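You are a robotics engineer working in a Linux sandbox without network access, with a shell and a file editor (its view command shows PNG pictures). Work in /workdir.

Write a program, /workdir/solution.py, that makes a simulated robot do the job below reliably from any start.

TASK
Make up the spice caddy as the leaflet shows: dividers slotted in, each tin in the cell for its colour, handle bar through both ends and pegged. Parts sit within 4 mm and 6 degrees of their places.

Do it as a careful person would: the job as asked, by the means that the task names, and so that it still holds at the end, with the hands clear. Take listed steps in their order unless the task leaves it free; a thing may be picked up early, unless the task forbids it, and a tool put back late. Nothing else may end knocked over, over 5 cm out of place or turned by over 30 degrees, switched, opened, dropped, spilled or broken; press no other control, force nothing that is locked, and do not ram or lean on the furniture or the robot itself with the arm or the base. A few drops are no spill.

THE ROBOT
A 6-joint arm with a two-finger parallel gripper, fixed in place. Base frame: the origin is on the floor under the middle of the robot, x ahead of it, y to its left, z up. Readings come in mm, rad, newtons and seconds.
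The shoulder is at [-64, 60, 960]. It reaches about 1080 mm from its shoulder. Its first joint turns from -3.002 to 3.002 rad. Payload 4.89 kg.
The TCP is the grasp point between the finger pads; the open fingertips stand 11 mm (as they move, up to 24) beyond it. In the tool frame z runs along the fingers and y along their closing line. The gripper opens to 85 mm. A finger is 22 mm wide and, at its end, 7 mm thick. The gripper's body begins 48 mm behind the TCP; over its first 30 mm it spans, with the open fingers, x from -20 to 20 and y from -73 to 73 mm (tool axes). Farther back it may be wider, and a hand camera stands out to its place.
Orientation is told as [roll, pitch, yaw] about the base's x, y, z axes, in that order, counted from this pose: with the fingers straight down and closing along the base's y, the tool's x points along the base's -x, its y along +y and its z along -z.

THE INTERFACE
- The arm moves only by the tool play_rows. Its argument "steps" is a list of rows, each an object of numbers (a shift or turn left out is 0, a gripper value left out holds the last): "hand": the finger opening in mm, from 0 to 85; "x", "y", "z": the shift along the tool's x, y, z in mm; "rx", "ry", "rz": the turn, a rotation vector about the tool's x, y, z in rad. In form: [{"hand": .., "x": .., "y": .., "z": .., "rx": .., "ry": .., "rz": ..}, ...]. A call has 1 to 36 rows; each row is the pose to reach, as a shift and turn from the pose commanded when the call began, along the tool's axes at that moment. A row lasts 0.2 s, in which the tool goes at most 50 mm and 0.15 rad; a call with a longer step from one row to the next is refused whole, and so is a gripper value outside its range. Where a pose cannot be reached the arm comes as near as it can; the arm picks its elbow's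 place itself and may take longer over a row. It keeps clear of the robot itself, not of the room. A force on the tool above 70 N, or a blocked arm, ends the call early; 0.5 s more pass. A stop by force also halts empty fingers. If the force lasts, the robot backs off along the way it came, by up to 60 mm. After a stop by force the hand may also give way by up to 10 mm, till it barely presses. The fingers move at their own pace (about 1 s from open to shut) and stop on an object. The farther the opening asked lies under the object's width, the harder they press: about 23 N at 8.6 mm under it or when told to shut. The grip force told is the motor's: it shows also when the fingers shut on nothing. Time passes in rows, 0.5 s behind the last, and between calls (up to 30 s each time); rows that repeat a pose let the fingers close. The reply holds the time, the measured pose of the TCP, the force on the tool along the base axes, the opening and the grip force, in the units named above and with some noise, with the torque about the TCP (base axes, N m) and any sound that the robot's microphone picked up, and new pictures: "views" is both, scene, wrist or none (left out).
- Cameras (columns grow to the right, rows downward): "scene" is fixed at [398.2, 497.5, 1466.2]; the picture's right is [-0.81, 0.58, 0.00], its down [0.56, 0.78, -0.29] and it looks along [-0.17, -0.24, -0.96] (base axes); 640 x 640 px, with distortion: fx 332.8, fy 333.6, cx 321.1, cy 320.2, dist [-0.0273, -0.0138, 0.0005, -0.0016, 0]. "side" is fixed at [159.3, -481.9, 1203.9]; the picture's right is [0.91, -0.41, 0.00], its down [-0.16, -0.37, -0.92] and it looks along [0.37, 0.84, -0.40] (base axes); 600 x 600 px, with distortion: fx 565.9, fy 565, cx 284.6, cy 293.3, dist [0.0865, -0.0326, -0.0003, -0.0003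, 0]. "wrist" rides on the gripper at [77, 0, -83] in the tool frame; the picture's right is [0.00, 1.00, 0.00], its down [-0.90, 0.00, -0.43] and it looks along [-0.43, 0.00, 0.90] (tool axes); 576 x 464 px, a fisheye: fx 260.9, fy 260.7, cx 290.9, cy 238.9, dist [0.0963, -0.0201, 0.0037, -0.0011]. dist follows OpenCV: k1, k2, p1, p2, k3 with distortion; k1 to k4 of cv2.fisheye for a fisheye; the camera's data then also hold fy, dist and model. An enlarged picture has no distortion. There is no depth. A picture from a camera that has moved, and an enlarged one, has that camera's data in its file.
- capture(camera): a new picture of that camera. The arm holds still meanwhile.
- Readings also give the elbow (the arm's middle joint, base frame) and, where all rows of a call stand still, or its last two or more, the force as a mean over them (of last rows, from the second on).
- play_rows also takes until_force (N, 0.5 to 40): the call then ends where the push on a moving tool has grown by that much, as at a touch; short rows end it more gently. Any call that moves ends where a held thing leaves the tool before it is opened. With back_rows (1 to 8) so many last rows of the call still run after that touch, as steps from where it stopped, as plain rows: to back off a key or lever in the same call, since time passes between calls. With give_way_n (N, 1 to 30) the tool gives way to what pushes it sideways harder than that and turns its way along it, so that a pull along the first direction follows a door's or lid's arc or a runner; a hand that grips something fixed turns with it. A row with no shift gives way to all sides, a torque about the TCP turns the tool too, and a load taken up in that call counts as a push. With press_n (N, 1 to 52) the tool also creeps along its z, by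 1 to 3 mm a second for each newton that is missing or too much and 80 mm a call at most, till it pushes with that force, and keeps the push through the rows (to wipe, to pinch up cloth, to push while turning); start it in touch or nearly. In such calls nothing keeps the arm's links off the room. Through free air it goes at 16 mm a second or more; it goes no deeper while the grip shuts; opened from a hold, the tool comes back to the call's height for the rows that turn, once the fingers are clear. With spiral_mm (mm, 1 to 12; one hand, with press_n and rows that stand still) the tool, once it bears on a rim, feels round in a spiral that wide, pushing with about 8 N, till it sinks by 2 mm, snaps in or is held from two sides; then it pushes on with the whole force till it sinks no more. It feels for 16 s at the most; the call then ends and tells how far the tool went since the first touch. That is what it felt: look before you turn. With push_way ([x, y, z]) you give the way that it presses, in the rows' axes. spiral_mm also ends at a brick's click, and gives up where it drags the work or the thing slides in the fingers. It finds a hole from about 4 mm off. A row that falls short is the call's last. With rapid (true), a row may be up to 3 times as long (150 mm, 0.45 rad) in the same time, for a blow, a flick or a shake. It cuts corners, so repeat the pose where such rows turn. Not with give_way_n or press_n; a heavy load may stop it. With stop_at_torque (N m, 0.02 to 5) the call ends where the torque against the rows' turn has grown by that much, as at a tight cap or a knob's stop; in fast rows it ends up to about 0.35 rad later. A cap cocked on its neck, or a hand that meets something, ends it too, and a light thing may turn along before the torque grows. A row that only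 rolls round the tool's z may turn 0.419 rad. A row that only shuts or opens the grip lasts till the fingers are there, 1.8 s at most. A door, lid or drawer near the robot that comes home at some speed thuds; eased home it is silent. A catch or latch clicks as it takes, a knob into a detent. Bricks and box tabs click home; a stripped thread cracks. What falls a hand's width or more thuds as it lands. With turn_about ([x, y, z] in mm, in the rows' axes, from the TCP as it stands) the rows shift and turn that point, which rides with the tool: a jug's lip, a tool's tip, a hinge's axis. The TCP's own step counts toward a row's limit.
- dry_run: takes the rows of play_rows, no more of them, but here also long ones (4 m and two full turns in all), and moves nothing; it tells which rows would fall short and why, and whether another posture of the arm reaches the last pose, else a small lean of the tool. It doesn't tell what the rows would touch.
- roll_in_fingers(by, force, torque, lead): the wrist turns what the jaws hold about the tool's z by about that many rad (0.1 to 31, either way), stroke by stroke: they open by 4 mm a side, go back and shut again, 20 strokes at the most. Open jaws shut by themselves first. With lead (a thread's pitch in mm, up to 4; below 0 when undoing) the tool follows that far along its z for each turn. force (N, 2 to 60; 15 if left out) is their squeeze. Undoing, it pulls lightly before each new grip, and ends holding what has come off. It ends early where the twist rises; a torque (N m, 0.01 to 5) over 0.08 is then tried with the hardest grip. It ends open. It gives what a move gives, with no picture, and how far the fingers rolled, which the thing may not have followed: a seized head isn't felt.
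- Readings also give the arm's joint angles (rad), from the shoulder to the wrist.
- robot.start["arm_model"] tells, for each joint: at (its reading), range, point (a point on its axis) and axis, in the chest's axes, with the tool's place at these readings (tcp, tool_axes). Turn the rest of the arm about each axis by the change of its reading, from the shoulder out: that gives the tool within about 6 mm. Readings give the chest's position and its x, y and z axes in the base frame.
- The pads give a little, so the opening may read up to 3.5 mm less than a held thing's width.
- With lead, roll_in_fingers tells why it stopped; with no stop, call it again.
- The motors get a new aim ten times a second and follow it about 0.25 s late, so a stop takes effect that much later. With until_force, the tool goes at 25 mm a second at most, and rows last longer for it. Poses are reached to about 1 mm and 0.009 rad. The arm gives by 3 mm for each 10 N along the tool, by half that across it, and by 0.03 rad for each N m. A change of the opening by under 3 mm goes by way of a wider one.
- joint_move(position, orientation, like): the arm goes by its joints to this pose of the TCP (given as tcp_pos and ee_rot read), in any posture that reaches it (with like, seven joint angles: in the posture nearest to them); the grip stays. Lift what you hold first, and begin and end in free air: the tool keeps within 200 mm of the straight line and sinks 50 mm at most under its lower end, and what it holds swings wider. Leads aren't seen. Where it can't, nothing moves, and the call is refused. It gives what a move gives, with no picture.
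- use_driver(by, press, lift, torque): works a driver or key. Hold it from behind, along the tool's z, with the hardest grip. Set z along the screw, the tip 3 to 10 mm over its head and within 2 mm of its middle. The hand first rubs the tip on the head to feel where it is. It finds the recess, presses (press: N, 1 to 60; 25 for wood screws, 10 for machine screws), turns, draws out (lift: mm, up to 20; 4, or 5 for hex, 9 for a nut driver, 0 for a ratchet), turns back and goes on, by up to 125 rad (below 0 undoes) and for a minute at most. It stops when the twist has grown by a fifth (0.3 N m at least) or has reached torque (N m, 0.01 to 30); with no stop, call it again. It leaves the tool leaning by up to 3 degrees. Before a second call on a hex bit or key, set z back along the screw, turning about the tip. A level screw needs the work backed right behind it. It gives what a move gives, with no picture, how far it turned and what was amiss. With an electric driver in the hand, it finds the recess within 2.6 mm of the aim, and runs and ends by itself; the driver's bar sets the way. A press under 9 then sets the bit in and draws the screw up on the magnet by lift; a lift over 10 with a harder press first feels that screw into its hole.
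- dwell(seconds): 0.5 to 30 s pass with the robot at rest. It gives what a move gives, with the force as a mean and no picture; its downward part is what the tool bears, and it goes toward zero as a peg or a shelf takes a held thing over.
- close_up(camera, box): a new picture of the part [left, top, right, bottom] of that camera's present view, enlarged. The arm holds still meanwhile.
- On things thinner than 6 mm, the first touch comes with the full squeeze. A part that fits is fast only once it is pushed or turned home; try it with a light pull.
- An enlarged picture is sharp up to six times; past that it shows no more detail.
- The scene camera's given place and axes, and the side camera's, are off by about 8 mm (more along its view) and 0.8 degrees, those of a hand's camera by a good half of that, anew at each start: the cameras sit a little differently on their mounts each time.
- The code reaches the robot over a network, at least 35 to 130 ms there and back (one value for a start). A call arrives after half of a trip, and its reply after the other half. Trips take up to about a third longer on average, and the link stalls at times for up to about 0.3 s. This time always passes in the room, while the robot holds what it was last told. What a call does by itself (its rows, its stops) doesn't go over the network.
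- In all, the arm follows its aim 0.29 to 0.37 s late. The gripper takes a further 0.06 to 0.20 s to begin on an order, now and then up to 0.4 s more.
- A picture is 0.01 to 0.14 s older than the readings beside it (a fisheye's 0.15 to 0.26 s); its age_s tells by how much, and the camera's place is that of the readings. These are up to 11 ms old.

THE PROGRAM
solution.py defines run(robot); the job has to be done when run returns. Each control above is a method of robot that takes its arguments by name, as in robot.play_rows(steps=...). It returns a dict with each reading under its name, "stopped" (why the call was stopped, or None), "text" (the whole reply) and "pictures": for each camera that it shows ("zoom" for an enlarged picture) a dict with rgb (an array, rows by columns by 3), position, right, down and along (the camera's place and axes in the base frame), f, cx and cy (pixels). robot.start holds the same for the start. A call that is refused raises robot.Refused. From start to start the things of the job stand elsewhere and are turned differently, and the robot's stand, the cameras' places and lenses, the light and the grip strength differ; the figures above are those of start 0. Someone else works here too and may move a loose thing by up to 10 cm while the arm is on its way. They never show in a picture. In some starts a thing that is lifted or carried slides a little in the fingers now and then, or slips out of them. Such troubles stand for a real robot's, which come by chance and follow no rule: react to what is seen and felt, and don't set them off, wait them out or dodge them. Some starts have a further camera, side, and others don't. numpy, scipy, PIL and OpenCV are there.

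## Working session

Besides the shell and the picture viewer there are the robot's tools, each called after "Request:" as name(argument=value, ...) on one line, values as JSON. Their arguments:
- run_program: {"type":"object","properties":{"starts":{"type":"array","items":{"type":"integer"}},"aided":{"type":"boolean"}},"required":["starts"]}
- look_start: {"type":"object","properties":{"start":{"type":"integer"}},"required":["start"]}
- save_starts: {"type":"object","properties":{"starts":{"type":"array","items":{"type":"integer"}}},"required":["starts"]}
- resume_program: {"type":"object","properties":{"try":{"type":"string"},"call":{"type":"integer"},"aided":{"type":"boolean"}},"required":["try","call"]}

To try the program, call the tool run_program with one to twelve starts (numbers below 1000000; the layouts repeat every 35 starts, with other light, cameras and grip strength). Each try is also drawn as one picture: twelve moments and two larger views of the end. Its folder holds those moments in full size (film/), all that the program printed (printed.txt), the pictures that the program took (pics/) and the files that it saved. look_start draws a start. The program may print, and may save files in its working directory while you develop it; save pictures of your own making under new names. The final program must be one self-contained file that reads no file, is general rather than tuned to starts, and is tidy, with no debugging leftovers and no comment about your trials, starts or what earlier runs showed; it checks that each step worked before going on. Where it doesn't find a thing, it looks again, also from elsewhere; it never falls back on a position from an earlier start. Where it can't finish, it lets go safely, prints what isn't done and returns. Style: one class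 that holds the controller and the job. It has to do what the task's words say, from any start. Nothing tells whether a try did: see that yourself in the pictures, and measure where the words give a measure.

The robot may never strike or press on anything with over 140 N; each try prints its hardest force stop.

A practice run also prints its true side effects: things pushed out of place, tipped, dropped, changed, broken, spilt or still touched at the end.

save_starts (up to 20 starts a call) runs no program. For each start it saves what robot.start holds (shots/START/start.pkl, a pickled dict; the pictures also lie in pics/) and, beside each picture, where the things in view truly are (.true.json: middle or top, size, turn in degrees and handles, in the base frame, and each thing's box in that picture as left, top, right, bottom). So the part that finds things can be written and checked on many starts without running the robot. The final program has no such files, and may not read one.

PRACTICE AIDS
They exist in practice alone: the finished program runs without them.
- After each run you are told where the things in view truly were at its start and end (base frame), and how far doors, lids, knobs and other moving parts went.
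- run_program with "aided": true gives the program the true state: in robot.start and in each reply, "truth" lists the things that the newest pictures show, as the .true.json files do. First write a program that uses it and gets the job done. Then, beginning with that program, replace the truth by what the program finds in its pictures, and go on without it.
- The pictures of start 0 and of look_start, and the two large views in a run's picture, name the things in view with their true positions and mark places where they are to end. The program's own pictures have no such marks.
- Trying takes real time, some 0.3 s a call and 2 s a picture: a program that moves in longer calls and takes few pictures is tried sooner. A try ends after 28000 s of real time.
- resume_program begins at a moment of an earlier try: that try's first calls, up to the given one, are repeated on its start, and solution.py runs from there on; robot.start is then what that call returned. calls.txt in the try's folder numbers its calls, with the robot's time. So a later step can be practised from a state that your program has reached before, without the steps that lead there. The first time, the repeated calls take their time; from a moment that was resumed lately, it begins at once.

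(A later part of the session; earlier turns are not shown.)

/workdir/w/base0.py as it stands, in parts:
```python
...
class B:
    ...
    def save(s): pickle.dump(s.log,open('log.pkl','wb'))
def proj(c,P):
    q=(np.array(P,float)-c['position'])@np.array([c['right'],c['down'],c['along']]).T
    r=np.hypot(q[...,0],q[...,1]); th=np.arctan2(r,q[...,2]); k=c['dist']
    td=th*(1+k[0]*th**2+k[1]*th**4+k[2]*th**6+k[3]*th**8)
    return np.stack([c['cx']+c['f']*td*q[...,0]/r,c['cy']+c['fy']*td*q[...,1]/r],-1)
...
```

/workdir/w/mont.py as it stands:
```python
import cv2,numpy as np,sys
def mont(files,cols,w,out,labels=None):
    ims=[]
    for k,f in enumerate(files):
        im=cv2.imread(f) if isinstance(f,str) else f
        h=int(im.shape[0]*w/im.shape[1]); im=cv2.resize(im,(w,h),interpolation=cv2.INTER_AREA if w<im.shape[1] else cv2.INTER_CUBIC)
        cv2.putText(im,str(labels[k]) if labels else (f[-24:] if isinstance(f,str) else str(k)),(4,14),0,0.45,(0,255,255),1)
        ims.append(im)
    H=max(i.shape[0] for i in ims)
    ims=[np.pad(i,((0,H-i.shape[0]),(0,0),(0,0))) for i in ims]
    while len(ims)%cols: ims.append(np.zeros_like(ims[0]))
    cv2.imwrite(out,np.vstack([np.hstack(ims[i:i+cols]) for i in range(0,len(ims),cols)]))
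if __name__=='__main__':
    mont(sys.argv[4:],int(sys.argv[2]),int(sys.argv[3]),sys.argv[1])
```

```bash
cd /workdir; head -14 runs/004_start2/printed.txt; cat > w/show.py <<'E'
import pickle,sys; sys.path.insert(0,'/workdir/w')
from mont import mont
L=pickle.load(open(sys.argv[1]+'/log.pkl','rb'))
idx=eval(sys.argv[2])
mont([list(L[i][3]['pictures'].values())[0]['rgb'][...,::-1].copy() for i in idx],int(sys.argv[3]),int(sys.argv[4]),sys.argv[5],[f'{i} {L[i][0]}' for i in idx])
E
python3 w/show.py runs/004_start2 "range(30,42)" 4 480 w/m1.jpg; python3 w/show.py runs/004_start2 "[42,44,46,48]" 2 800 w/m2.jpg
```

```text
move [ 716.2  330.  1054.4] err [-1.28  0.1  -0.29] [ 0.    -0.001  0.   ] None 2.8 [-0.4, 0.8, -0.8] 85.5 [0.265, 0.705, 0.0, 0.796, 1.311, 1.518, 0.26]
move [ 558.6  330.  1064.5] err [1.19 0.3  0.91] [0.0047 0.001  0.0037] None 5.1 [0.9, 0.0, 0.1] 85.5 [0.414, 0.11, 0.0, 1.775, 2.208, 1.703, 0.389]
move [ 822.2  330.  1028.1] err [-66.1   -1.6   10.53] [-0.0024 -0.241  -0.0041] None 7.8 [0.7, 0.3, -0.3] 85.5 [0.239, 1.121, 0.0, 0.045, 0.817, 1.487, 0.229]
move [ 655.   268.8 1054.4] err [ 0.05  0.48 -0.69] [0.002 0.    0.001] None 11.8 [-1.1, 0.1, -0.2] 85.5 [0.141, 0.325, 0.0, 1.438, 1.791, 1.37, 1.714]
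move [ 654.9  412.6 1069. ] err [-0.73 -0.55 -0.06] [-0.004   0.0048 -0.0045] None 14.1 [0.0, -0.4, 0.1] 85.5 [0.508, 0.677, 0.0, 0.833, 1.354, 1.833, 2.101]
move [ 617.2  368.9 1075.8] err [ 0.82  0.05 -0.71] [ 0.0041 -0.0056  0.0044] None 16.9 [0.5, 0.2, 0.9] 85.5 [0.452, 0.38, 0.0, 1.318, 1.768, 1.758, 1.241]
move [ 617.2  291.1 1075.8] err [-0.08 -0.05 -0.21] [ 0.0021  0.0007 -0.0036] None 20.9 [-0.6, -0.6, 0.8] 85.5 [0.223, 0.201, 0.0, 1.576, 1.946, 1.461, -0.564]
move [ 655.   391.2 1054.4] err [-0.25 -0.58 -0.29] [-0.003 -0.     0.003] None 23.9 [-1.0, 0.5, 0.0] 85.5 [0.454, 0.588, 0.0, 1.016, 1.515, 1.752, -1.11]
move [ 654.9  247.4 1069. ] err [-0.53  1.55  1.14] [-0.001  -0.0019  0.0024] None 26.2 [-0.7, -0.1, 0.3] 85.5 [0.073, 0.286, 0.0, 1.461, 1.77, 1.272, -1.496]
move [ 516.5  364.1 1043.6] err [ 0.26 -0.62  0.13] [ 0.0002  0.001  -0.004 ] None 29.9 [-0.5, -0.4, -0.4] 85.5 [0.59, 0.122, 0.0, 1.869, 2.342, 1.934, -2.372]
move [ 640.  530. 1050.] err [-0.5  0.6 -0.6] [-0.004  0.001  0.005] None 35.5 [-0.3, -0.1, 0.1] 85.5 [0.571, 0.73, 0.0, 0.805, 1.531, 1.573, 0.565]
move [ 640.  530. 1050.] err [ 0.  -0.6 -0.3] [ 0.007  0.002 -0.006] None 38.9 [0.5, 0.5, -0.6] 85.5 [0.565, 0.723, 0.0, 0.817, 1.543, 1.564, 2.142]
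move [654.9 550.5 959.2] err [-5.65 -9.43 36.19] [ 0.306  -0.0057  0.003 ] None 40.5 [0.3, 0.4, 0.1] 85.5 [0.677, 1.18, 0.0, 0.08, 0.976, 1.916, 2.297]
move [ 640.  530. 1050.] err [-0.8  0.8  1. ] [-0.004  0.003  0.001] None 42.6 [0.1, 0.5, 1.1] 85.5 [0.571, 0.731, 0.0, 0.796, 1.524, 1.573, 2.14]
```

View /workdir/w/m1.jpg

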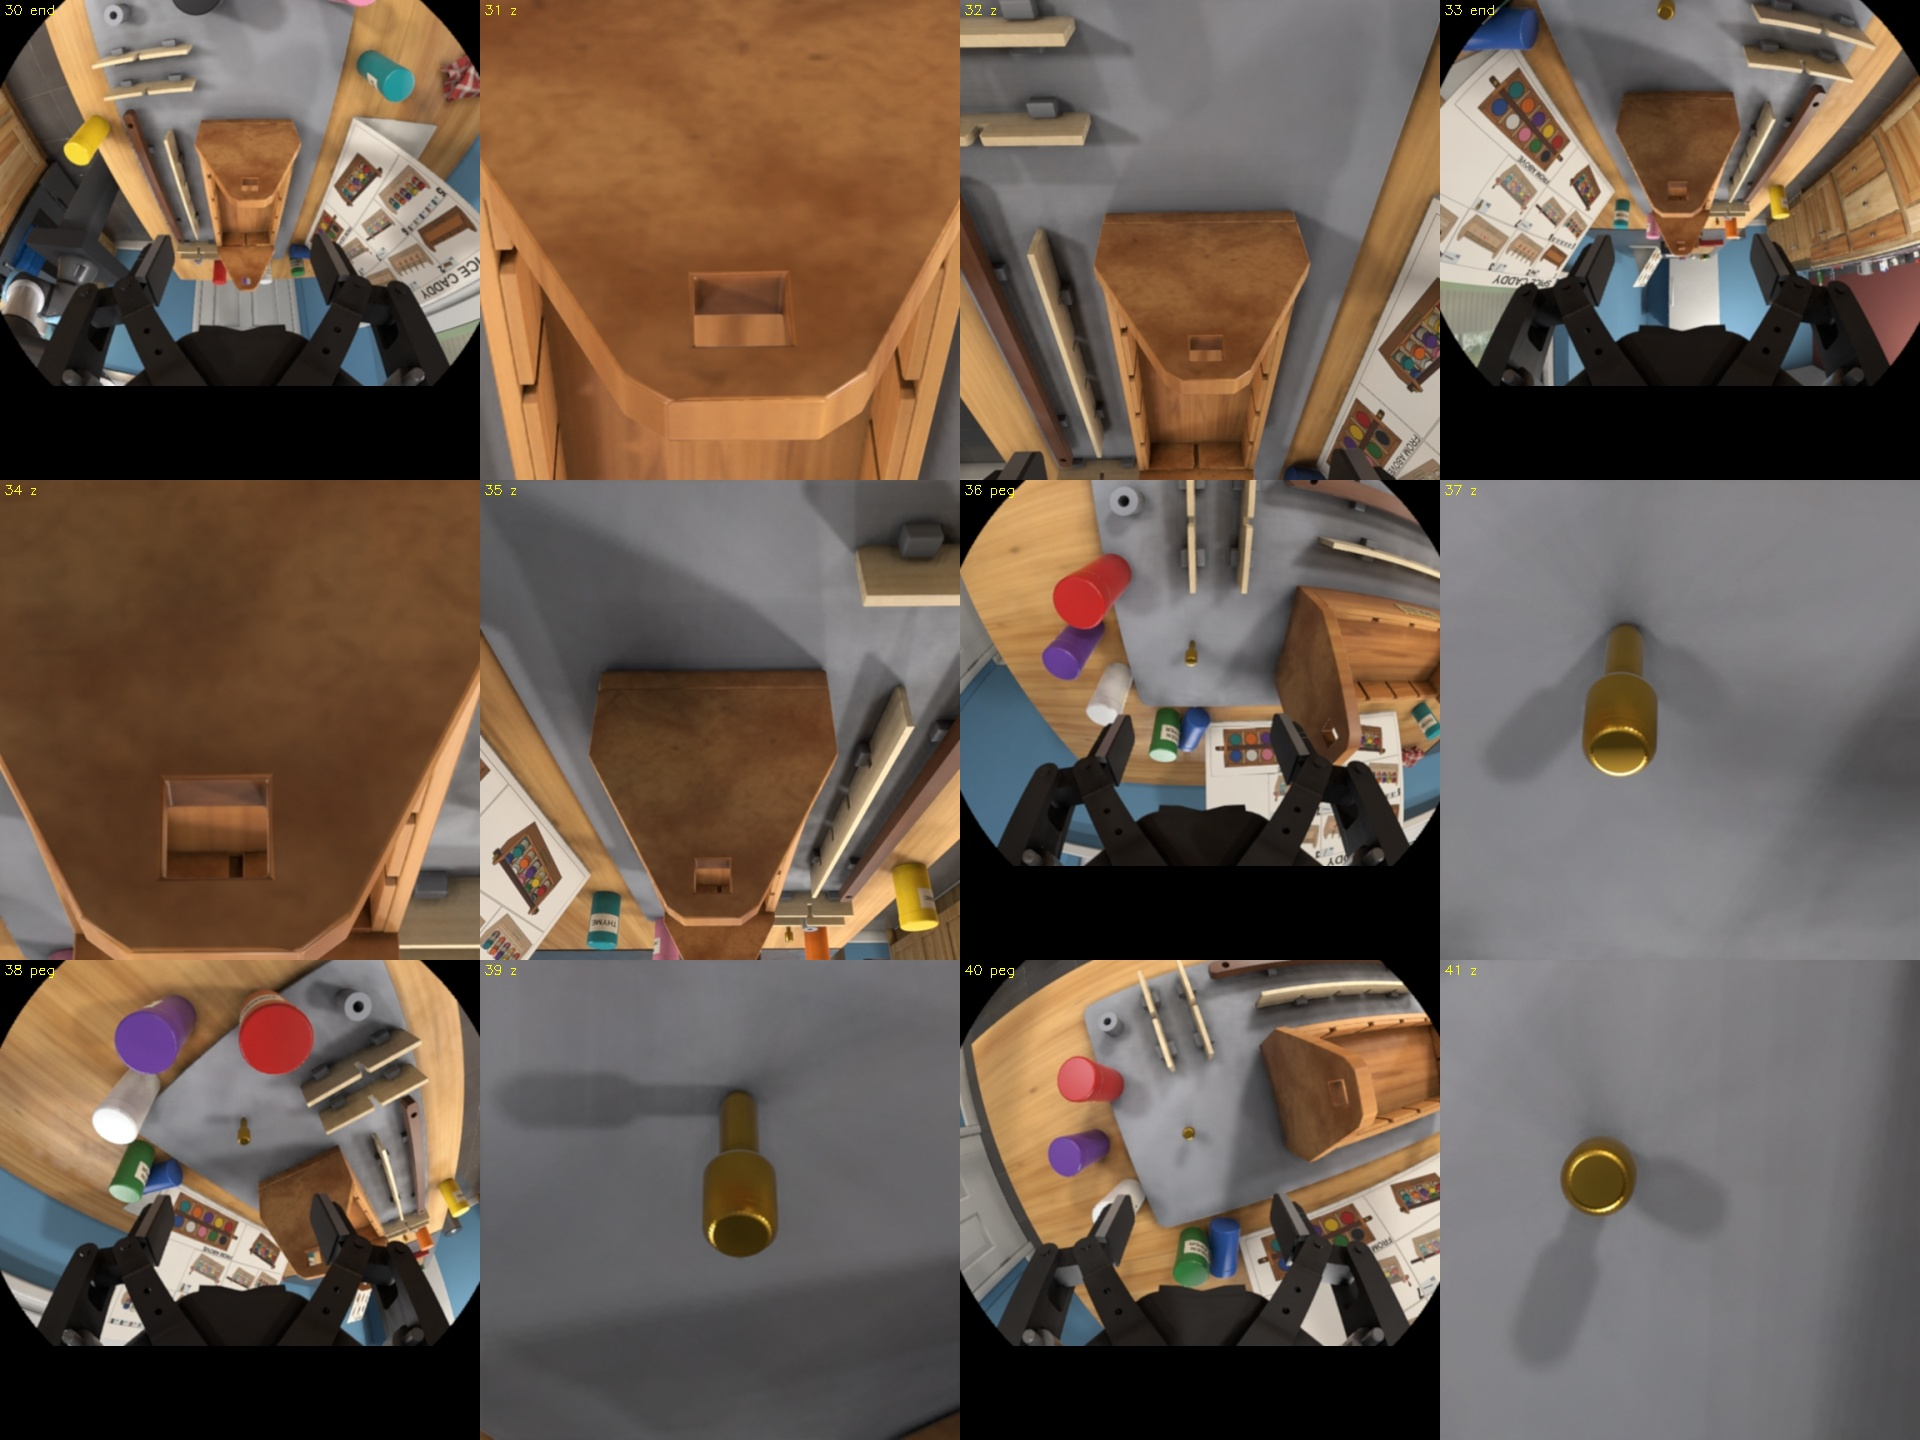

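View /workdir/w/m2.jpg

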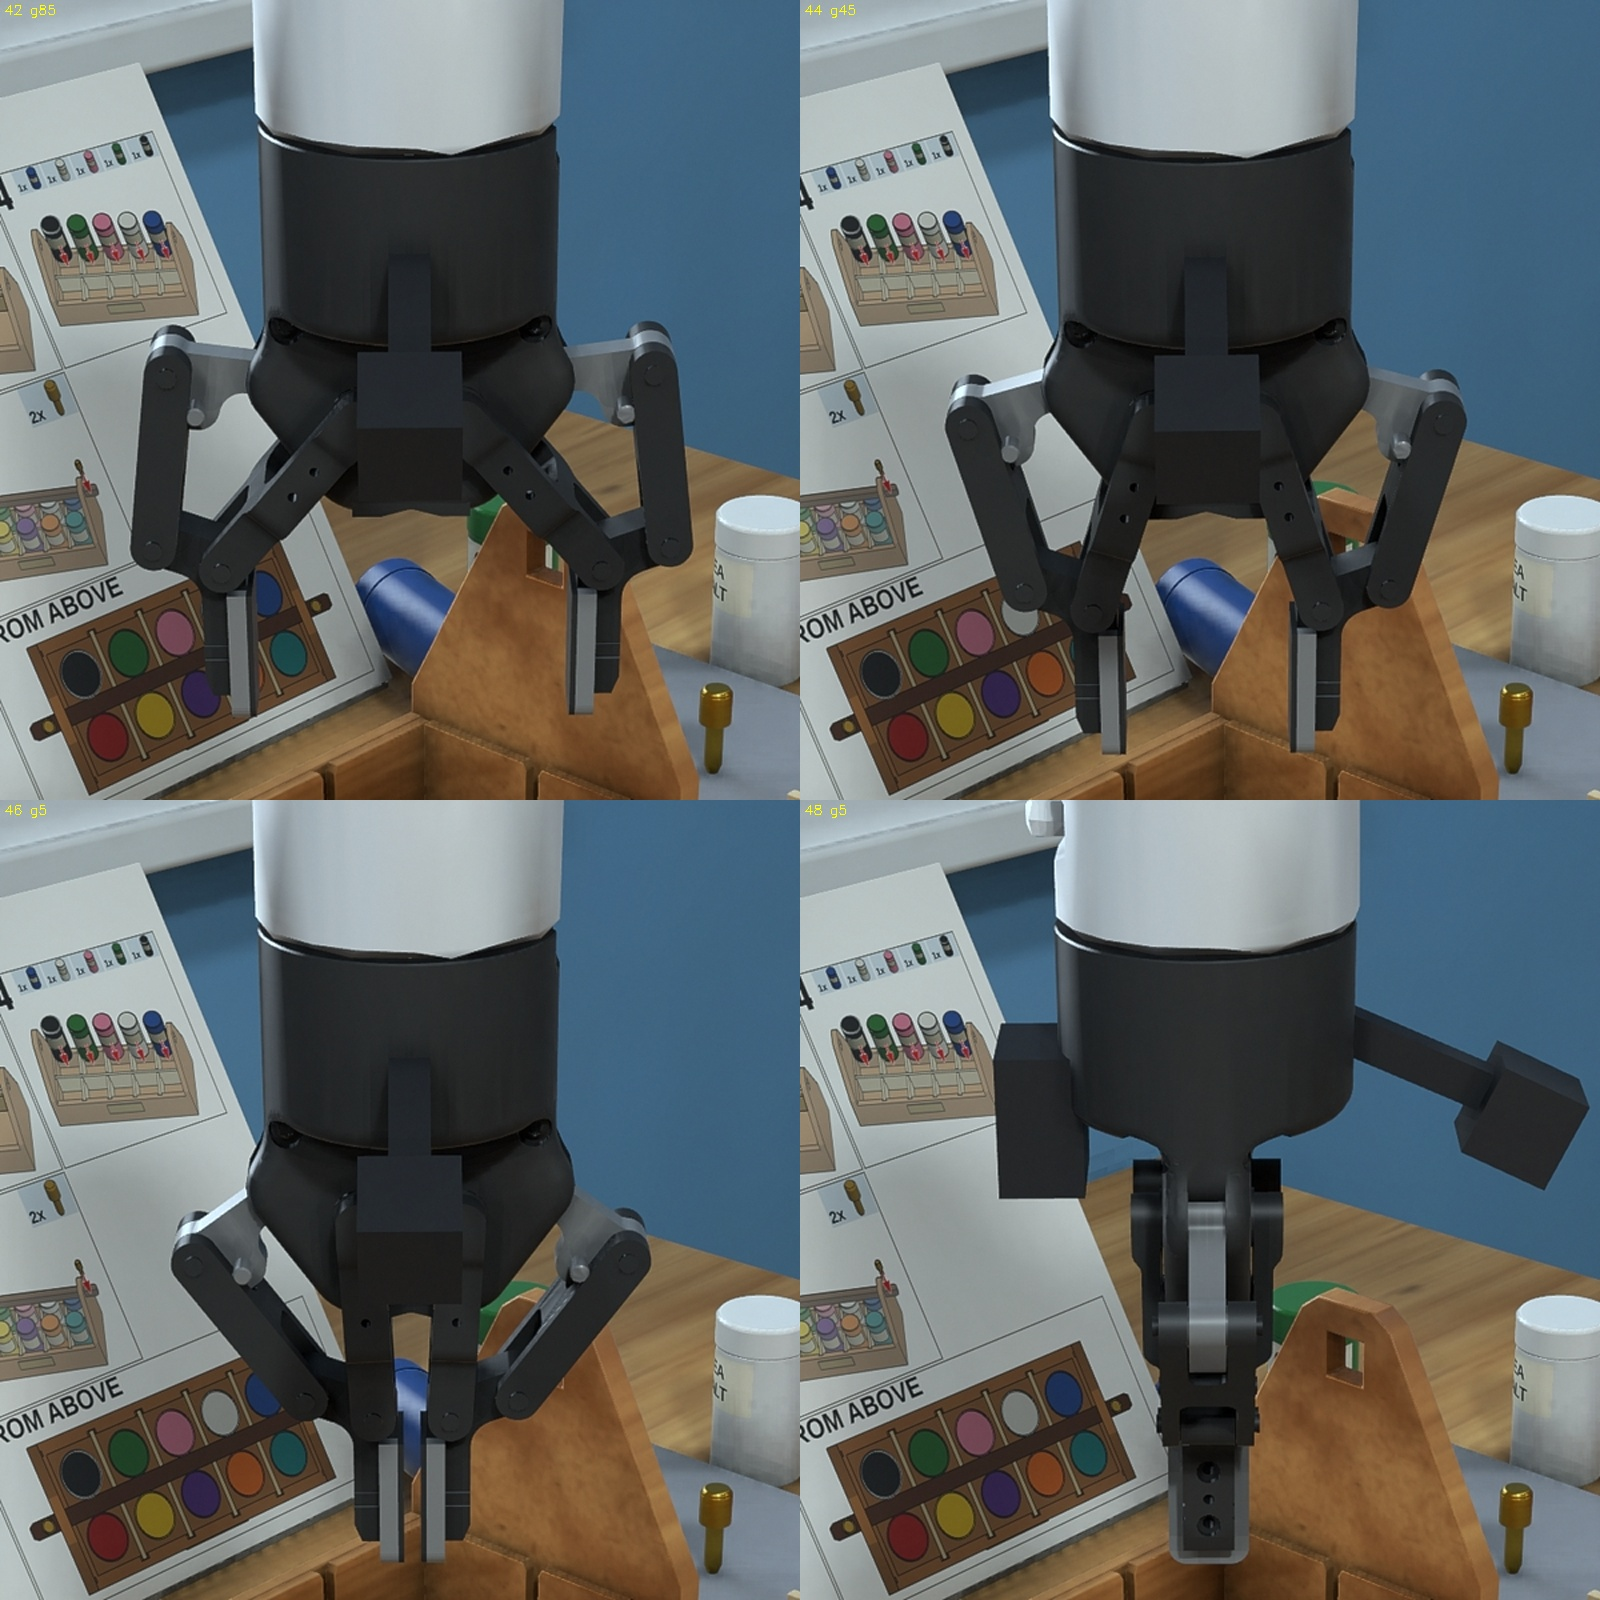

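```bash
cd /workdir; cat > w/ba.py <<'E'
import pickle,numpy as np,cv2,itertools
from scipy.spatial.transform import Rotation as Rot
from scipy.optimize import least_squares
np.set_printoptions(precision=4,suppress=True,linewidth=200)
L=pickle.load(open('/workdir/runs/004_start2/log.pkl','rb'))
C=[list(l[3]['pictures'].values())[0] for l in L]
def axes(c):
    A=np.array([c['right'],c['down'],c['along']]).T
    u,_,v=np.linalg.svd(A); return u@v
def rays(c,uv):
    uv=np.array(uv,float).reshape(-1,2)
    if c.get('model')=='fisheye':
        K=np.array([[c['f'],0,c['cx']],[0,c['fy'],c['cy']],[0,0,1]])
        n=cv2.fisheye.undistortPoints(uv[None],K,c['dist'])[0]
    else: n=(uv-[c['cx'],c['cy']])/c['f']
    d=np.c_[n,np.ones(len(n))]; return d/np.linalg.norm(d,axis=1,keepdims=True)
TC=np.array([[0,1,0],[-.903,0,-.43],[-.43,0,.903]]).T; u,_,v=np.linalg.svd(TC);TC=u@v
def pose(i,x,mode):
    if mode==0: A=axes(C[i]);p=C[i]['position']
    else: A=L[i][2]@TC; p=L[i][1]+L[i][2]@[77,0,-82]
    return p+A@x[:3],A@Rot.from_rotvec(x[3:6]).as_matrix()
if __name__=='__main__':
    idx=[i for i in range(42)]
    sift=cv2.SIFT_create(contrastThreshold=0.008)
    F={i:sift.detectAndCompute(cv2.cvtColor(C[i]['rgb'],cv2.COLOR_RGB2GRAY),None) for i in idx}
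    M=[]
    def res1(i,j,a,b,x,mode):
        p,A=pose(i,x,mode);q,B=pose(j,x,mode)
        o=x[6] if len(x)>6 else 0
        da=rays(C[i],a+o)@A.T;db=rays(C[j],b+o)@B.T
        n=np.cross(da,db);s=np.linalg.norm(n,axis=1);n/=s[:,None]
        t=np.einsum('ij,ij->i',np.cross(q-p,db),n)/s
        return n@(q-p),p+da*t[:,None]
    for i,j in itertools.combinations(idx,2):
        if np.linalg.norm(C[i]['position']-C[j]['position'])<20 or (C[i]['f']>300)!=(C[j]['f']>300) or F[i][1] is None or F[j][1] is None or len(F[j][1])<3: continue
        m=[a for a,b in cv2.BFMatcher().knnMatch(F[i][1],F[j][1],k=2) if a.distance<.7*b.distance and F[i][0][a.queryIdx].size<8]
        if len(m)<8: continue
        a=np.array([F[i][0][k.queryIdx].pt for k in m])-.25;b=np.array([F[j][0][k.trainIdx].pt for k in m])-.25
        r,P=res1(i,j,a,b,np.zeros(6),0); ok=(abs(r)<15)&(P[:,2]>700)&(P[:,2]<930)
        if ok.sum()>8: M.append((i,j,a[ok],b[ok]))
    print(len(M),sum(len(m[2]) for m in M))
    for sel in ('zoom','fish','all'):
      MM=[m for m in M if sel=='all' or (C[m[0]]['f']>300)==(sel=='zoom')]
      for mode in (1,0):
        x=np.zeros(6)
        f=lambda x:np.concatenate([res1(*m,x,mode)[0] for m in MM])
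        for sc in (3,.5,.15): x=least_squares(f,x,loss='cauchy',f_scale=sc,x_scale=[1,1,1,.003,.003,.003]).x
        print(sel,len(f(x)),mode,x,np.median(abs(f(x))),np.std([np.median(res1(*m,x,mode)[0]) for m in MM]))
    np.save('/workdir/w/x2.npy',x)
E
python3 w/ba.py
```

```text
181 9848
zoom 2581 1 [  0.4712   1.1828 -12.8518   0.0026  -0.0014   0.0117] 0.3483281647759771 0.4726285901759029
zoom 2581 0 [  0.5025   0.3937 -11.2505   0.0029  -0.0001   0.0053] 0.321208212846892 0.39443281607198444
fish 7267 1 [  1.6029   1.5509 -11.7761   0.0022  -0.0014   0.0083] 0.4935373863842802 0.484661646920399
fish 7267 0 [  1.3518   0.3313 -11.1416   0.0013  -0.0012   0.0094] 0.4769424059072762 0.4867315063511791
all 9848 1 [  1.1124   1.3386 -11.9814   0.0018  -0.0009   0.0087] 0.5822023707568937 0.7609826975659262
all 9848 0 [  0.6178   0.2326 -11.2615   0.0013  -0.0001   0.0094] 0.5632014833642469 0.6799845029772477
```

```bash
cd /workdir; cat > w/ba2.py <<'E'
import sys; sys.path.insert(0,'/workdir/w')
from ba import *
from base0 import proj
# zoom vs fisheye at same pose: dense flow
out=[]
for i in range(0,36,3):
  for j in (i+1,i+2):
    z=C[j]; g=np.stack(np.meshgrid(np.arange(576.),np.arange(576.)),-1)
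    d=rays(z,g.reshape(-1,2))@axes(C[i]).T
    uv=proj(C[i],C[i]['position']+d*100).reshape(576,576,2).astype(np.float32)
    a=cv2.cvtColor(cv2.remap(C[i]['rgb'],uv,None,cv2.INTER_CUBIC),cv2.COLOR_RGB2GRAY)
    b=cv2.GaussianBlur(cv2.cvtColor(z['rgb'],cv2.COLOR_RGB2GRAY),(0,0),z['f']/261*.8)
    nm=lambda a:np.clip(128+400*(a/cv2.GaussianBlur(a.astype(np.float32),(0,0),20)-1),0,255).astype(np.uint8)
    a,b=nm(a),nm(b)
    p=cv2.goodFeaturesToTrack(b,40,.1,30,blockSize=15)
    q,st,_=cv2.calcOpticalFlowPyrLK(b,a,p,None,winSize=(51,51),maxLevel=1)
    e=(q-p)[:,0]*261/z['f']
    print(i,j,z['f'],uv[288,288],np.median(e,0),np.median(abs(e-np.median(e,0)),0), z['position']-C[i]['position'], Rot.from_matrix(axes(z).T@axes(C[i])).as_rotvec())
E
python3 w/ba2.py
```

```text
0 1 972.9 [200.2389 167.9484] [-0.3979 -0.2681] [0.5786 0.1602] [0. 0. 0.] [ 0.0001 -0.0001 -0.0001]
0 2 979.0 [378.5905 168.042 ] [-0.2763 -0.2997] [0.1477 0.1783] [0.  0.  0.1] [ 0.0001 -0.0002 -0.0001]
3 4 986.0 [204.7165 171.4198] [-0.5953 -0.3923] [0.1864 0.1412] [0. 0. 0.] [-0.0002  0.     -0.    ]
3 5 997.8 [372.0968 171.6362] [-0.5305 -0.4652] [0.2698 0.267 ] [0.1 0.  0. ] [-0.0004  0.     -0.    ]
6 7 973.7 [201.3248 166.8538] [-0.7151 -0.8662] [0.3238 0.3868] [ 0.  -0.1  0. ] [-0.0005  0.0001  0.0001]
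6 8 970.6 [381.8685 166.7886] [-0.7652 -1.3573] [0.3784 0.2064] [ 0.  -0.2  0. ] [-0.0006  0.0002  0.0001]
9 10 1112.8 [291.0686 255.0155] [-0.3275 -0.4938] [0.2207 0.5868] [0. 0. 0.] [-0.      0.      0.0001]
9 11 850.7 [291.0726  81.3525] [-0.4205 -0.4637] [0.2073 0.4443] [ 0.   0.1 -0.1] [-0.      0.0001  0.0003]
12 13 1118.7 [292.1309 233.7021] [-0.4885 -0.3627] [0.1747 0.205 ] [0.1 0.  0. ] [-0.0003  0.     -0.    ]
12 14 865.5 [293.3853  86.5464] [-0.3447 -0.2232] [0.1305 0.1236] [ 0.1 -0.1  0. ] [-0.0003  0.0001 -0.    ]
15 16 1078.1 [236.3584 221.5485] [-0.6412 -0.3368] [0.1962 0.3344] [0. 0. 0.] [ 0.      0.0002 -0.    ]
15 17 883.9 [355.7621 110.8016] [-0.5313 -0.28  ] [0.1194 0.3039] [ 0.   0.  -0.1] [ 0.      0.0003 -0.0001]
18 19 874.0 [220.5914 109.5596] [-0.3238 -0.1613] [0.2322 0.1482] [0. 0. 0.] [-0.      0.0001 -0.0001]
18 20 1081.9 [341.5158 220.5779] [-0.4336 -0.2509] [0.2887 0.2747] [0. 0. 0.] [-0.0001  0.0001 -0.0001]
21 22 846.7 [289.9092  80.2179] [-0.6038 -0.21  ] [0.2892 0.6089] [0. 0. 0.] [ 0.0001  0.0001 -0.0002]
21 23 1112.8 [289.9707 253.9287] [-0.6797 -0.2222] [0.1523 0.3653] [ 0.   0.  -0.1] [ 0.0001  0.0002 -0.0003]
24 25 862.4 [288.7387  85.4584] [-0.4941 -0.2974] [0.0709 0.1277] [-0.1  0.   0. ] [-0.0002 -0.0001  0.    ]
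24 26 1118.7 [288.894 233.774] [-0.538  -0.4093] [0.1177 0.3262] [-0.1  0.   0. ] [-0.0003 -0.0002  0.    ]
27 28 952.1 [372.0147 144.6349] [-0.5682 -0.7126] [0.223  0.3867] [0.1 0.  0. ] [ 0.0001  0.0001 -0.0001]
27 29 1003.5 [207.2359 183.6326] [-0.6473 -0.7477] [0.2562 0.1585] [ 0.1 -0.1  0. ] [ 0.0002  0.0001 -0.0002]
30 31 1454.2 [297.3488 206.883 ] [-1.5995 -0.1924] [0.403  0.4433] [ 0.1 -0.1 -0.9] [0.0015 0.001  0.0011]
30 32 512.0 [297.9578 156.8501] [-1.2926  0.8771] [0.2693 0.4435] [ 0.1 -0.2 -0.6] [0.0017 0.001  0.0009]
33 34 1454.2 [290.0363 206.8812] [-0.756  -0.2065] [0.2673 0.2383] [0.  0.1 0. ] [-0.0002 -0.0001  0.0001]
33 35 495.7 [289.6804 135.629 ] [-0.3304 -0.4389] [0.0834 0.1105] [0.  0.1 0. ] [-0.0003 -0.0001  0.0001]
```

```bash
cd /workdir; python3 - <<'E'
s=open('w/ba.py').read()
s=s.replace("uv=np.array(uv,float).reshape(-1,2)","uv=np.array(uv,float).reshape(-1,2)+.5")
s=s[:s.index("    for sel in")]+"    pickle.dump(M,open('/workdir/w/M.pkl','wb'))\n"
open('w/ba.py','w').write(s)
E
python3 w/ba.py; cat > w/ba3.py <<'E'
import sys; sys.path.insert(0,'/workdir/w')
from ba import *
M=pickle.load(open('/workdir/w/M.pkl','rb'))
bad={6,7,8,30,31,32}
for sel in ('zoom','fish'):
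  MM=[(i,j,rays(C[i],a),rays(C[j],b)) for i,j,a,b in M if (C[i]['f']>300)==(sel=='zoom') and i not in bad and j not in bad]
  def res1(i,j,a,b,x,mode):
    p,A=pose(i,x,mode);q,B=pose(j,x,mode)
    S=np.array([1+x[6],1+x[6],1]) if len(x)>6 else 1
    da=(a*S)@A.T;db=(b*S)@B.T
    n=np.cross(da,db);s=np.linalg.norm(n,axis=1);n/=s[:,None]
    t=np.einsum('ij,ij->i',np.cross(q-p,db),n)/s
    return n@(q-p),t
  MM=[(i,j,a[k],b[k]) for i,j,a,b in MM for k in [(res1(i,j,a,b,np.zeros(6),0)[1]>150)&(np.linalg.norm(a-b,axis=1)>.01)] if k.sum()>5]
  for mode in (1,0):
   for n in (6,7):
    x=np.zeros(n)
    f=lambda x:np.concatenate([res1(*m,x,mode)[0] for m in MM])
    for sc in (3,.5,.15): x=least_squares(f,x,loss='cauchy',f_scale=sc,x_scale=[1,1,1,.003,.003,.003,.003][:n]).x
    print(sel,len(f(x)),mode,x,np.median(abs(f(x))),np.median(np.abs([np.median(res1(*m,x,mode)[0]) for m in MM])))
    if n==6 and sel=='zoom':
        print([(m[0],m[1],len(m[2]),round(np.median(r),2),round(np.median(abs(r-np.median(r))),2)) for m in MM for r in [res1(*m,x,mode)[0].tolist()] if len(r)>25].__repr__().replace('np.float64',''))
        np.save('/workdir/w/x2.npy',x)
E
python3 w/ba3.py
```

```text
181 9839
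zoom 1947 1 [  0.3793   0.4536 -10.6538   0.0027  -0.0004   0.0065] 0.36080456298664254 0.2286062335019165
[(1, 4, 40, (-0.56), (0.18)), (1, 13, 58, (-0.14), (0.1)), (1, 16, 42, (-0.14), (0.26)), (1, 28, 45, (-0.41), (0.24)), (4, 10, 36, (-0.11), (0.26)), (4, 16, 49, (-0.13), (0.27)), (4, 19, 45, (-0.87), (0.25)), (4, 22, 28, (-0.82), (0.36)), (4, 28, 71, (-0.04), (0.15)), (10, 13, 36, (0.57), (0.14)), (10, 16, 42, (0.67), (0.27)), (10, 25, 31, (0.04), (0.11)), (10, 28, 49, (0.15), (0.22)), (13, 16, 106, (0.3), (0.12)), (13, 22, 75, (0.29), (0.11)), (13, 28, 41, (-0.04), (0.25)), (14, 23, 26, (-0.13), (0.26)), (16, 19, 55, (-0.13), (0.11)), (16, 22, 90, (-0.13), (0.19)), (16, 25, 26, (0.63), (0.28)), (16, 28, 116, (-0.1), (0.11)), (17, 20, 30, (-0.07), (0.17)), (19, 22, 42, (-0.43), (0.27)), (19, 25, 31, (0.37), (0.36)), (19, 28, 50, (0.05), (0.05)), (20, 29, 35, (0.07), (0.27)), (22, 25, 30, (0.48), (0.11)), (22, 28, 49, (-0.44), (0.29)), (25, 28, 26, (0.45), (0.31))]
zoom 1947 1 [  0.4264   1.1295 -12.4945   0.0024  -0.0004   0.0059   0.0036] 0.3543415540598143 0.2507811525731075
zoom 1947 0 [ 0.915  -1.7888 -2.9474  0.0032 -0.0028  0.009 ] 0.22369362988735084 0.10944847732360488
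[(1, 4, 40, (-0.18), (0.2)), (1, 13, 58, (-0.04), (0.11)), (1, 16, 42, (0.03), (0.26)), (1, 28, 45, (-0.11), (0.2)), (4, 10, 36, (0.07), (0.28)), (4, 16, 49, (0.02), (0.26)), (4, 19, 45, (-0.14), (0.24)), (4, 22, 28, (-0.04), (0.32)), (4, 28, 71, (-0.06), (0.12)), (10, 13, 36, (-0.05), (0.12)), (10, 16, 42, (0.21), (0.22)), (10, 25, 31, (-0.06), (0.13)), (10, 28, 49, (0.11), (0.23)), (13, 16, 106, (-0.15), (0.11)), (13, 22, 75, (0.05), (0.19)), (13, 28, 41, (-0.13), (0.24)), (14, 23, 26, (0.11), (0.25)), (16, 19, 55, (0.28), (0.14)), (16, 22, 90, (0.03), (0.23)), (16, 25, 26, (0.07), (0.3)), (16, 28, 116, (0.06), (0.13)), (17, 20, 30, (0.15), (0.16)), (19, 22, 42, (-0.0), (0.26)), (19, 25, 31, (-0.09), (0.35)), (19, 28, 50, (0.16), (0.06)), (20, 29, 35, (0.08), (0.24)), (22, 25, 30, (-0.24), (0.1)), (22, 28, 49, (0.16), (0.25)), (25, 28, 26, (-0.09), (0.32))]
zoom 1947 0 [ 0.8865 -2.0158 -2.4657  0.0032 -0.0028  0.0091 -0.0015] 0.2243356620898743 0.10998559267768987
fish 5637 1 [  1.5774   0.9905 -11.6766   0.0031  -0.0036   0.0094] 0.448509920026637 0.2871417346967037
fish 5637 1 [  1.4257   1.505  -10.6673   0.0039  -0.0032   0.0091   0.0043] 0.4485952371022731 0.2256630377141059
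fish 5637 0 [  1.0053   0.0782 -10.9797   0.0029  -0.0027   0.0099] 0.399532070399864 0.1989433689475027
fish 5637 0 [  0.9616   0.3745 -10.4277   0.0034  -0.0027   0.01     0.0023] 0.3946443799278232 0.1957058229193021
```

```bash
cd /workdir; cat > w/vis0.py <<'E'
import numpy as np,cv2,pickle
from scipy.spatial.transform import Rotation as Rot
from scipy.optimize import least_squares
np.set_printoptions(precision=3,suppress=True,linewidth=200)
def unit(v): return v/np.maximum(np.linalg.norm(v,axis=-1,keepdims=True),1e-9)
class View:
    def __init__(s,c,O=np.zeros(3),M=np.eye(3)):
        s.c=c; s.rgb=c['rgb']; u,_,v=np.linalg.svd(np.array([c['right'],c['down'],c['along']]).T)
        s.A0=M.T@u@v; s.p0=M.T@(c['position']-O); s.set(np.zeros(6))
        s.f=np.array([c['f'],c.get('fy',c['f'])]); s.pp=np.array([c['cx'],c['cy']])-.5
        lab=cv2.cvtColor(s.rgb.astype(np.float32)/255,cv2.COLOR_RGB2Lab); s.lab=lab*np.float32([1,1.5,1.5])
    def set(s,x): s.p=s.p0+s.A0@x[:3]; s.A=s.A0@Rot.from_rotvec(x[3:6]).as_matrix()
    def proj(s,P):
        q=(P-s.p)@s.A
        if s.c.get('model')=='fisheye':
            r=np.maximum(np.hypot(q[...,0],q[...,1]),1e-9); th=np.arctan2(r,q[...,2]); k=s.c['dist']
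            g=th*(1+k[0]*th**2+k[1]*th**4+k[2]*th**6+k[3]*th**8)/r
        else: g=1/np.maximum(q[...,2],1e-3)
        return s.pp+s.f*q[...,:2]*g[...,None]
    def rect(s,o,a,b,ra,rb,k,grid=10):
        u=np.arange(ra[0],ra[1],1/k);v=np.arange(rb[0],rb[1],1/k)
        P=np.array(o,float)+u[None,:,None]*np.array(a)+v[:,None,None]*np.array(b)
        im=cv2.remap(s.rgb,s.proj(P).astype(np.float32),None,cv2.INTER_CUBIC)[...,::-1].copy()
        if grid:
          for x in range(int(np.ceil(ra[0]/grid))*grid,ra[1],grid):
            X=int(round((x-ra[0])*k)); cv2.putText(im,str(x),(X-10,28),0,.35,(255,255,0))
            for y in range(int(np.ceil(rb[0]/grid))*grid,rb[1],grid):
                Y=int(round((y-rb[0])*k)); cv2.drawMarker(im,(X,Y),(255,255,0),0,5)
          for y in range(int(np.ceil(rb[0]/grid))*grid,rb[1],grid): cv2.putText(im,str(y),(0,int((y-rb[0])*k)+4),0,.35,(255,255,0))
        return im
def pts(segs,step=6):
    P=[];T=[]
    for a,b in segs:
        a=np.array(a,float);b=np.array(b,float);n=max(1,int(round(np.linalg.norm(b-a)/step-.27)))
        P.append(a+(b-a)*((np.arange(n)+.5)/n)[:,None]);T.append(np.tile(unit(b-a),(n,1)))
    return np.vstack(P),np.vstack(T)
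def search(v,P,T,rng):
    u=v.proj(P);t=unit(v.proj(P+T)-u);n=np.c_[-t[:,1],t[:,0]]
    k=v.f[0]/np.linalg.norm(P-v.p,axis=1); h,w=v.rgb.shape[:2]
    R=max(3,int(rng*np.median(k)))+1
    ok=(u[:,0]>R)&(u[:,0]<w-R)&(u[:,1]>R)&(u[:,1]<h-R)
    s=np.arange(-R-1,R+2.)
    prof=sum(cv2.remap(v.lab,(u[:,None]+n[:,None]*s[:,None]+t[:,None]*d).astype(np.float32),None,cv2.INTER_LINEAR) for d in(-2,-1,0,1,2))/5
    g=np.linalg.norm(prof[:,2:]-prof[:,:-2],axis=2);s=s[1:-1]
    pk=(g[:,1:-1]>=g[:,2:])&(g[:,1:-1]>g[:,:-2])
    sc=np.minimum(g[:,1:-1],15)*pk*np.exp(-(s[1:-1]/R)**2*1.5);j=sc.argmax(1)+1;i=np.arange(len(P))
    a,b,c=g[i,j-1],g[i,j],g[i,j+1];off=s[j]+.5*(a-c)/np.minimum(a-2*b+c,-1e-6)
    ok&=(b>3)&(sc.max(1)>0)
    return ok,u+n*off[:,None],n/k[:,None],b
def fit(views,model,x,scale,rngs,calib=False,prior=None):
    x=np.array(x,float);x0=x.copy();scale=np.array(scale,float)
    for rng in rngs:
        obs=[]
        for v in views:
            if calib: v.set(x[-6:])
            P,T,vis=model(x,v); o=search(v,P,T,rng); obs.append((o[0]&vis,)+o[1:])
        def f(x):
            r=[]
            for v,(ok,u,n,b) in zip(views,obs):
                if calib: v.set(x[-6:])
                r.append((((v.proj(model(x,v)[0])-u)*n).sum(1))[ok])
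            return np.concatenate(r+[(x-x0)/scale*.01])
        x=least_squares(f,x,loss='cauchy',f_scale=max(.15,rng/5),x_scale=scale,max_nfev=12).x
    r=f(x); print('n',len(r),'mad',np.median(abs(r)))
    return x
def draw(v,P,k=2,im=None,col=(0,255,0)):
    if im is None: im=cv2.resize(v.rgb[...,::-1],None,fx=k,fy=k,interpolation=cv2.INTER_CUBIC)
    for u in (v.proj(P)+.5)*k-.5:
        if abs(u).max()<5000: cv2.circle(im,(int(round(u[0]*4)),int(round(u[1]*4))),4,col,-1,cv2.LINE_AA,2)
    return im
E
cat > w/m1.py <<'E'
import sys; sys.path.insert(0,'/workdir/w')
from vis0 import *
from mont import mont
L=pickle.load(open('/workdir/runs/004_start2/log.pkl','rb'))+pickle.load(open('/workdir/runs/003_start2/log.pkl','rb'))
V=[View(list(l[3]['pictures'].values())[0],np.array([540,330,750.])) for l in L]
def rectz(x0,x1,y0,y1,z): 
    c=[(x0,y0,z),(x1,y0,z),(x1,y1,z),(x0,y1,z)]; return [(c[i],c[(i+1)%4]) for i in range(4)]
Z=[V[i] for i in range(len(V)) if L[i][0]=='z' and i not in (7,8,31,32)]
if __name__=='__main__':
    segs=rectz(-2.5,2.5,-146.5,146.5,36)
    for y in (222,268,-222,-268): segs+=rectz(-71.5,51.5,y-2.5,y+2.5,36)
    P,T=pts(segs,3)
    x=fit(Z,lambda x,v:(P,T,True),[1,-1,-6,.003,-.003,.009],[1,1,1,.003,.003,.003],(3,2,1,1),True);print(x)
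    F=[V[i] for i in range(42) if L[i][0]!='z' and i not in (6,30)]
    print(fit(F,lambda x,v:(P,T,True),x,[1,1,1,.003,.003,.003],(3,2,1,1),True))
    np.save('w/x2.npy',x)
    for v in V: v.set(x)
    ims=[V[13].rect((0,0,52),(0,1,0),(1,0,0),(-170,-10),(30,200),5.5),V[34].rect((0,-157,0),(1,0,0),(0,0,1),(80,150),(90,160),12,5),V[35].rect((0,-157,0),(1,0,0),(0,0,1),(30,200),(-10,160),5.5),V[23].rect((0,0,52),(0,1,0),(1,0,0),(10,170),(30,200),5.5)]
    mont(ims,2,880,'w/m1.jpg')
E
python3 w/m1.py
```

```text
n 1781 mad 0.2704734927309585
[  2.962   0.065 -12.056   0.001  -0.008   0.007]
n 5807 mad 0.584232353717404
[  0.859   1.913 -11.676   0.006  -0.002   0.007]
```

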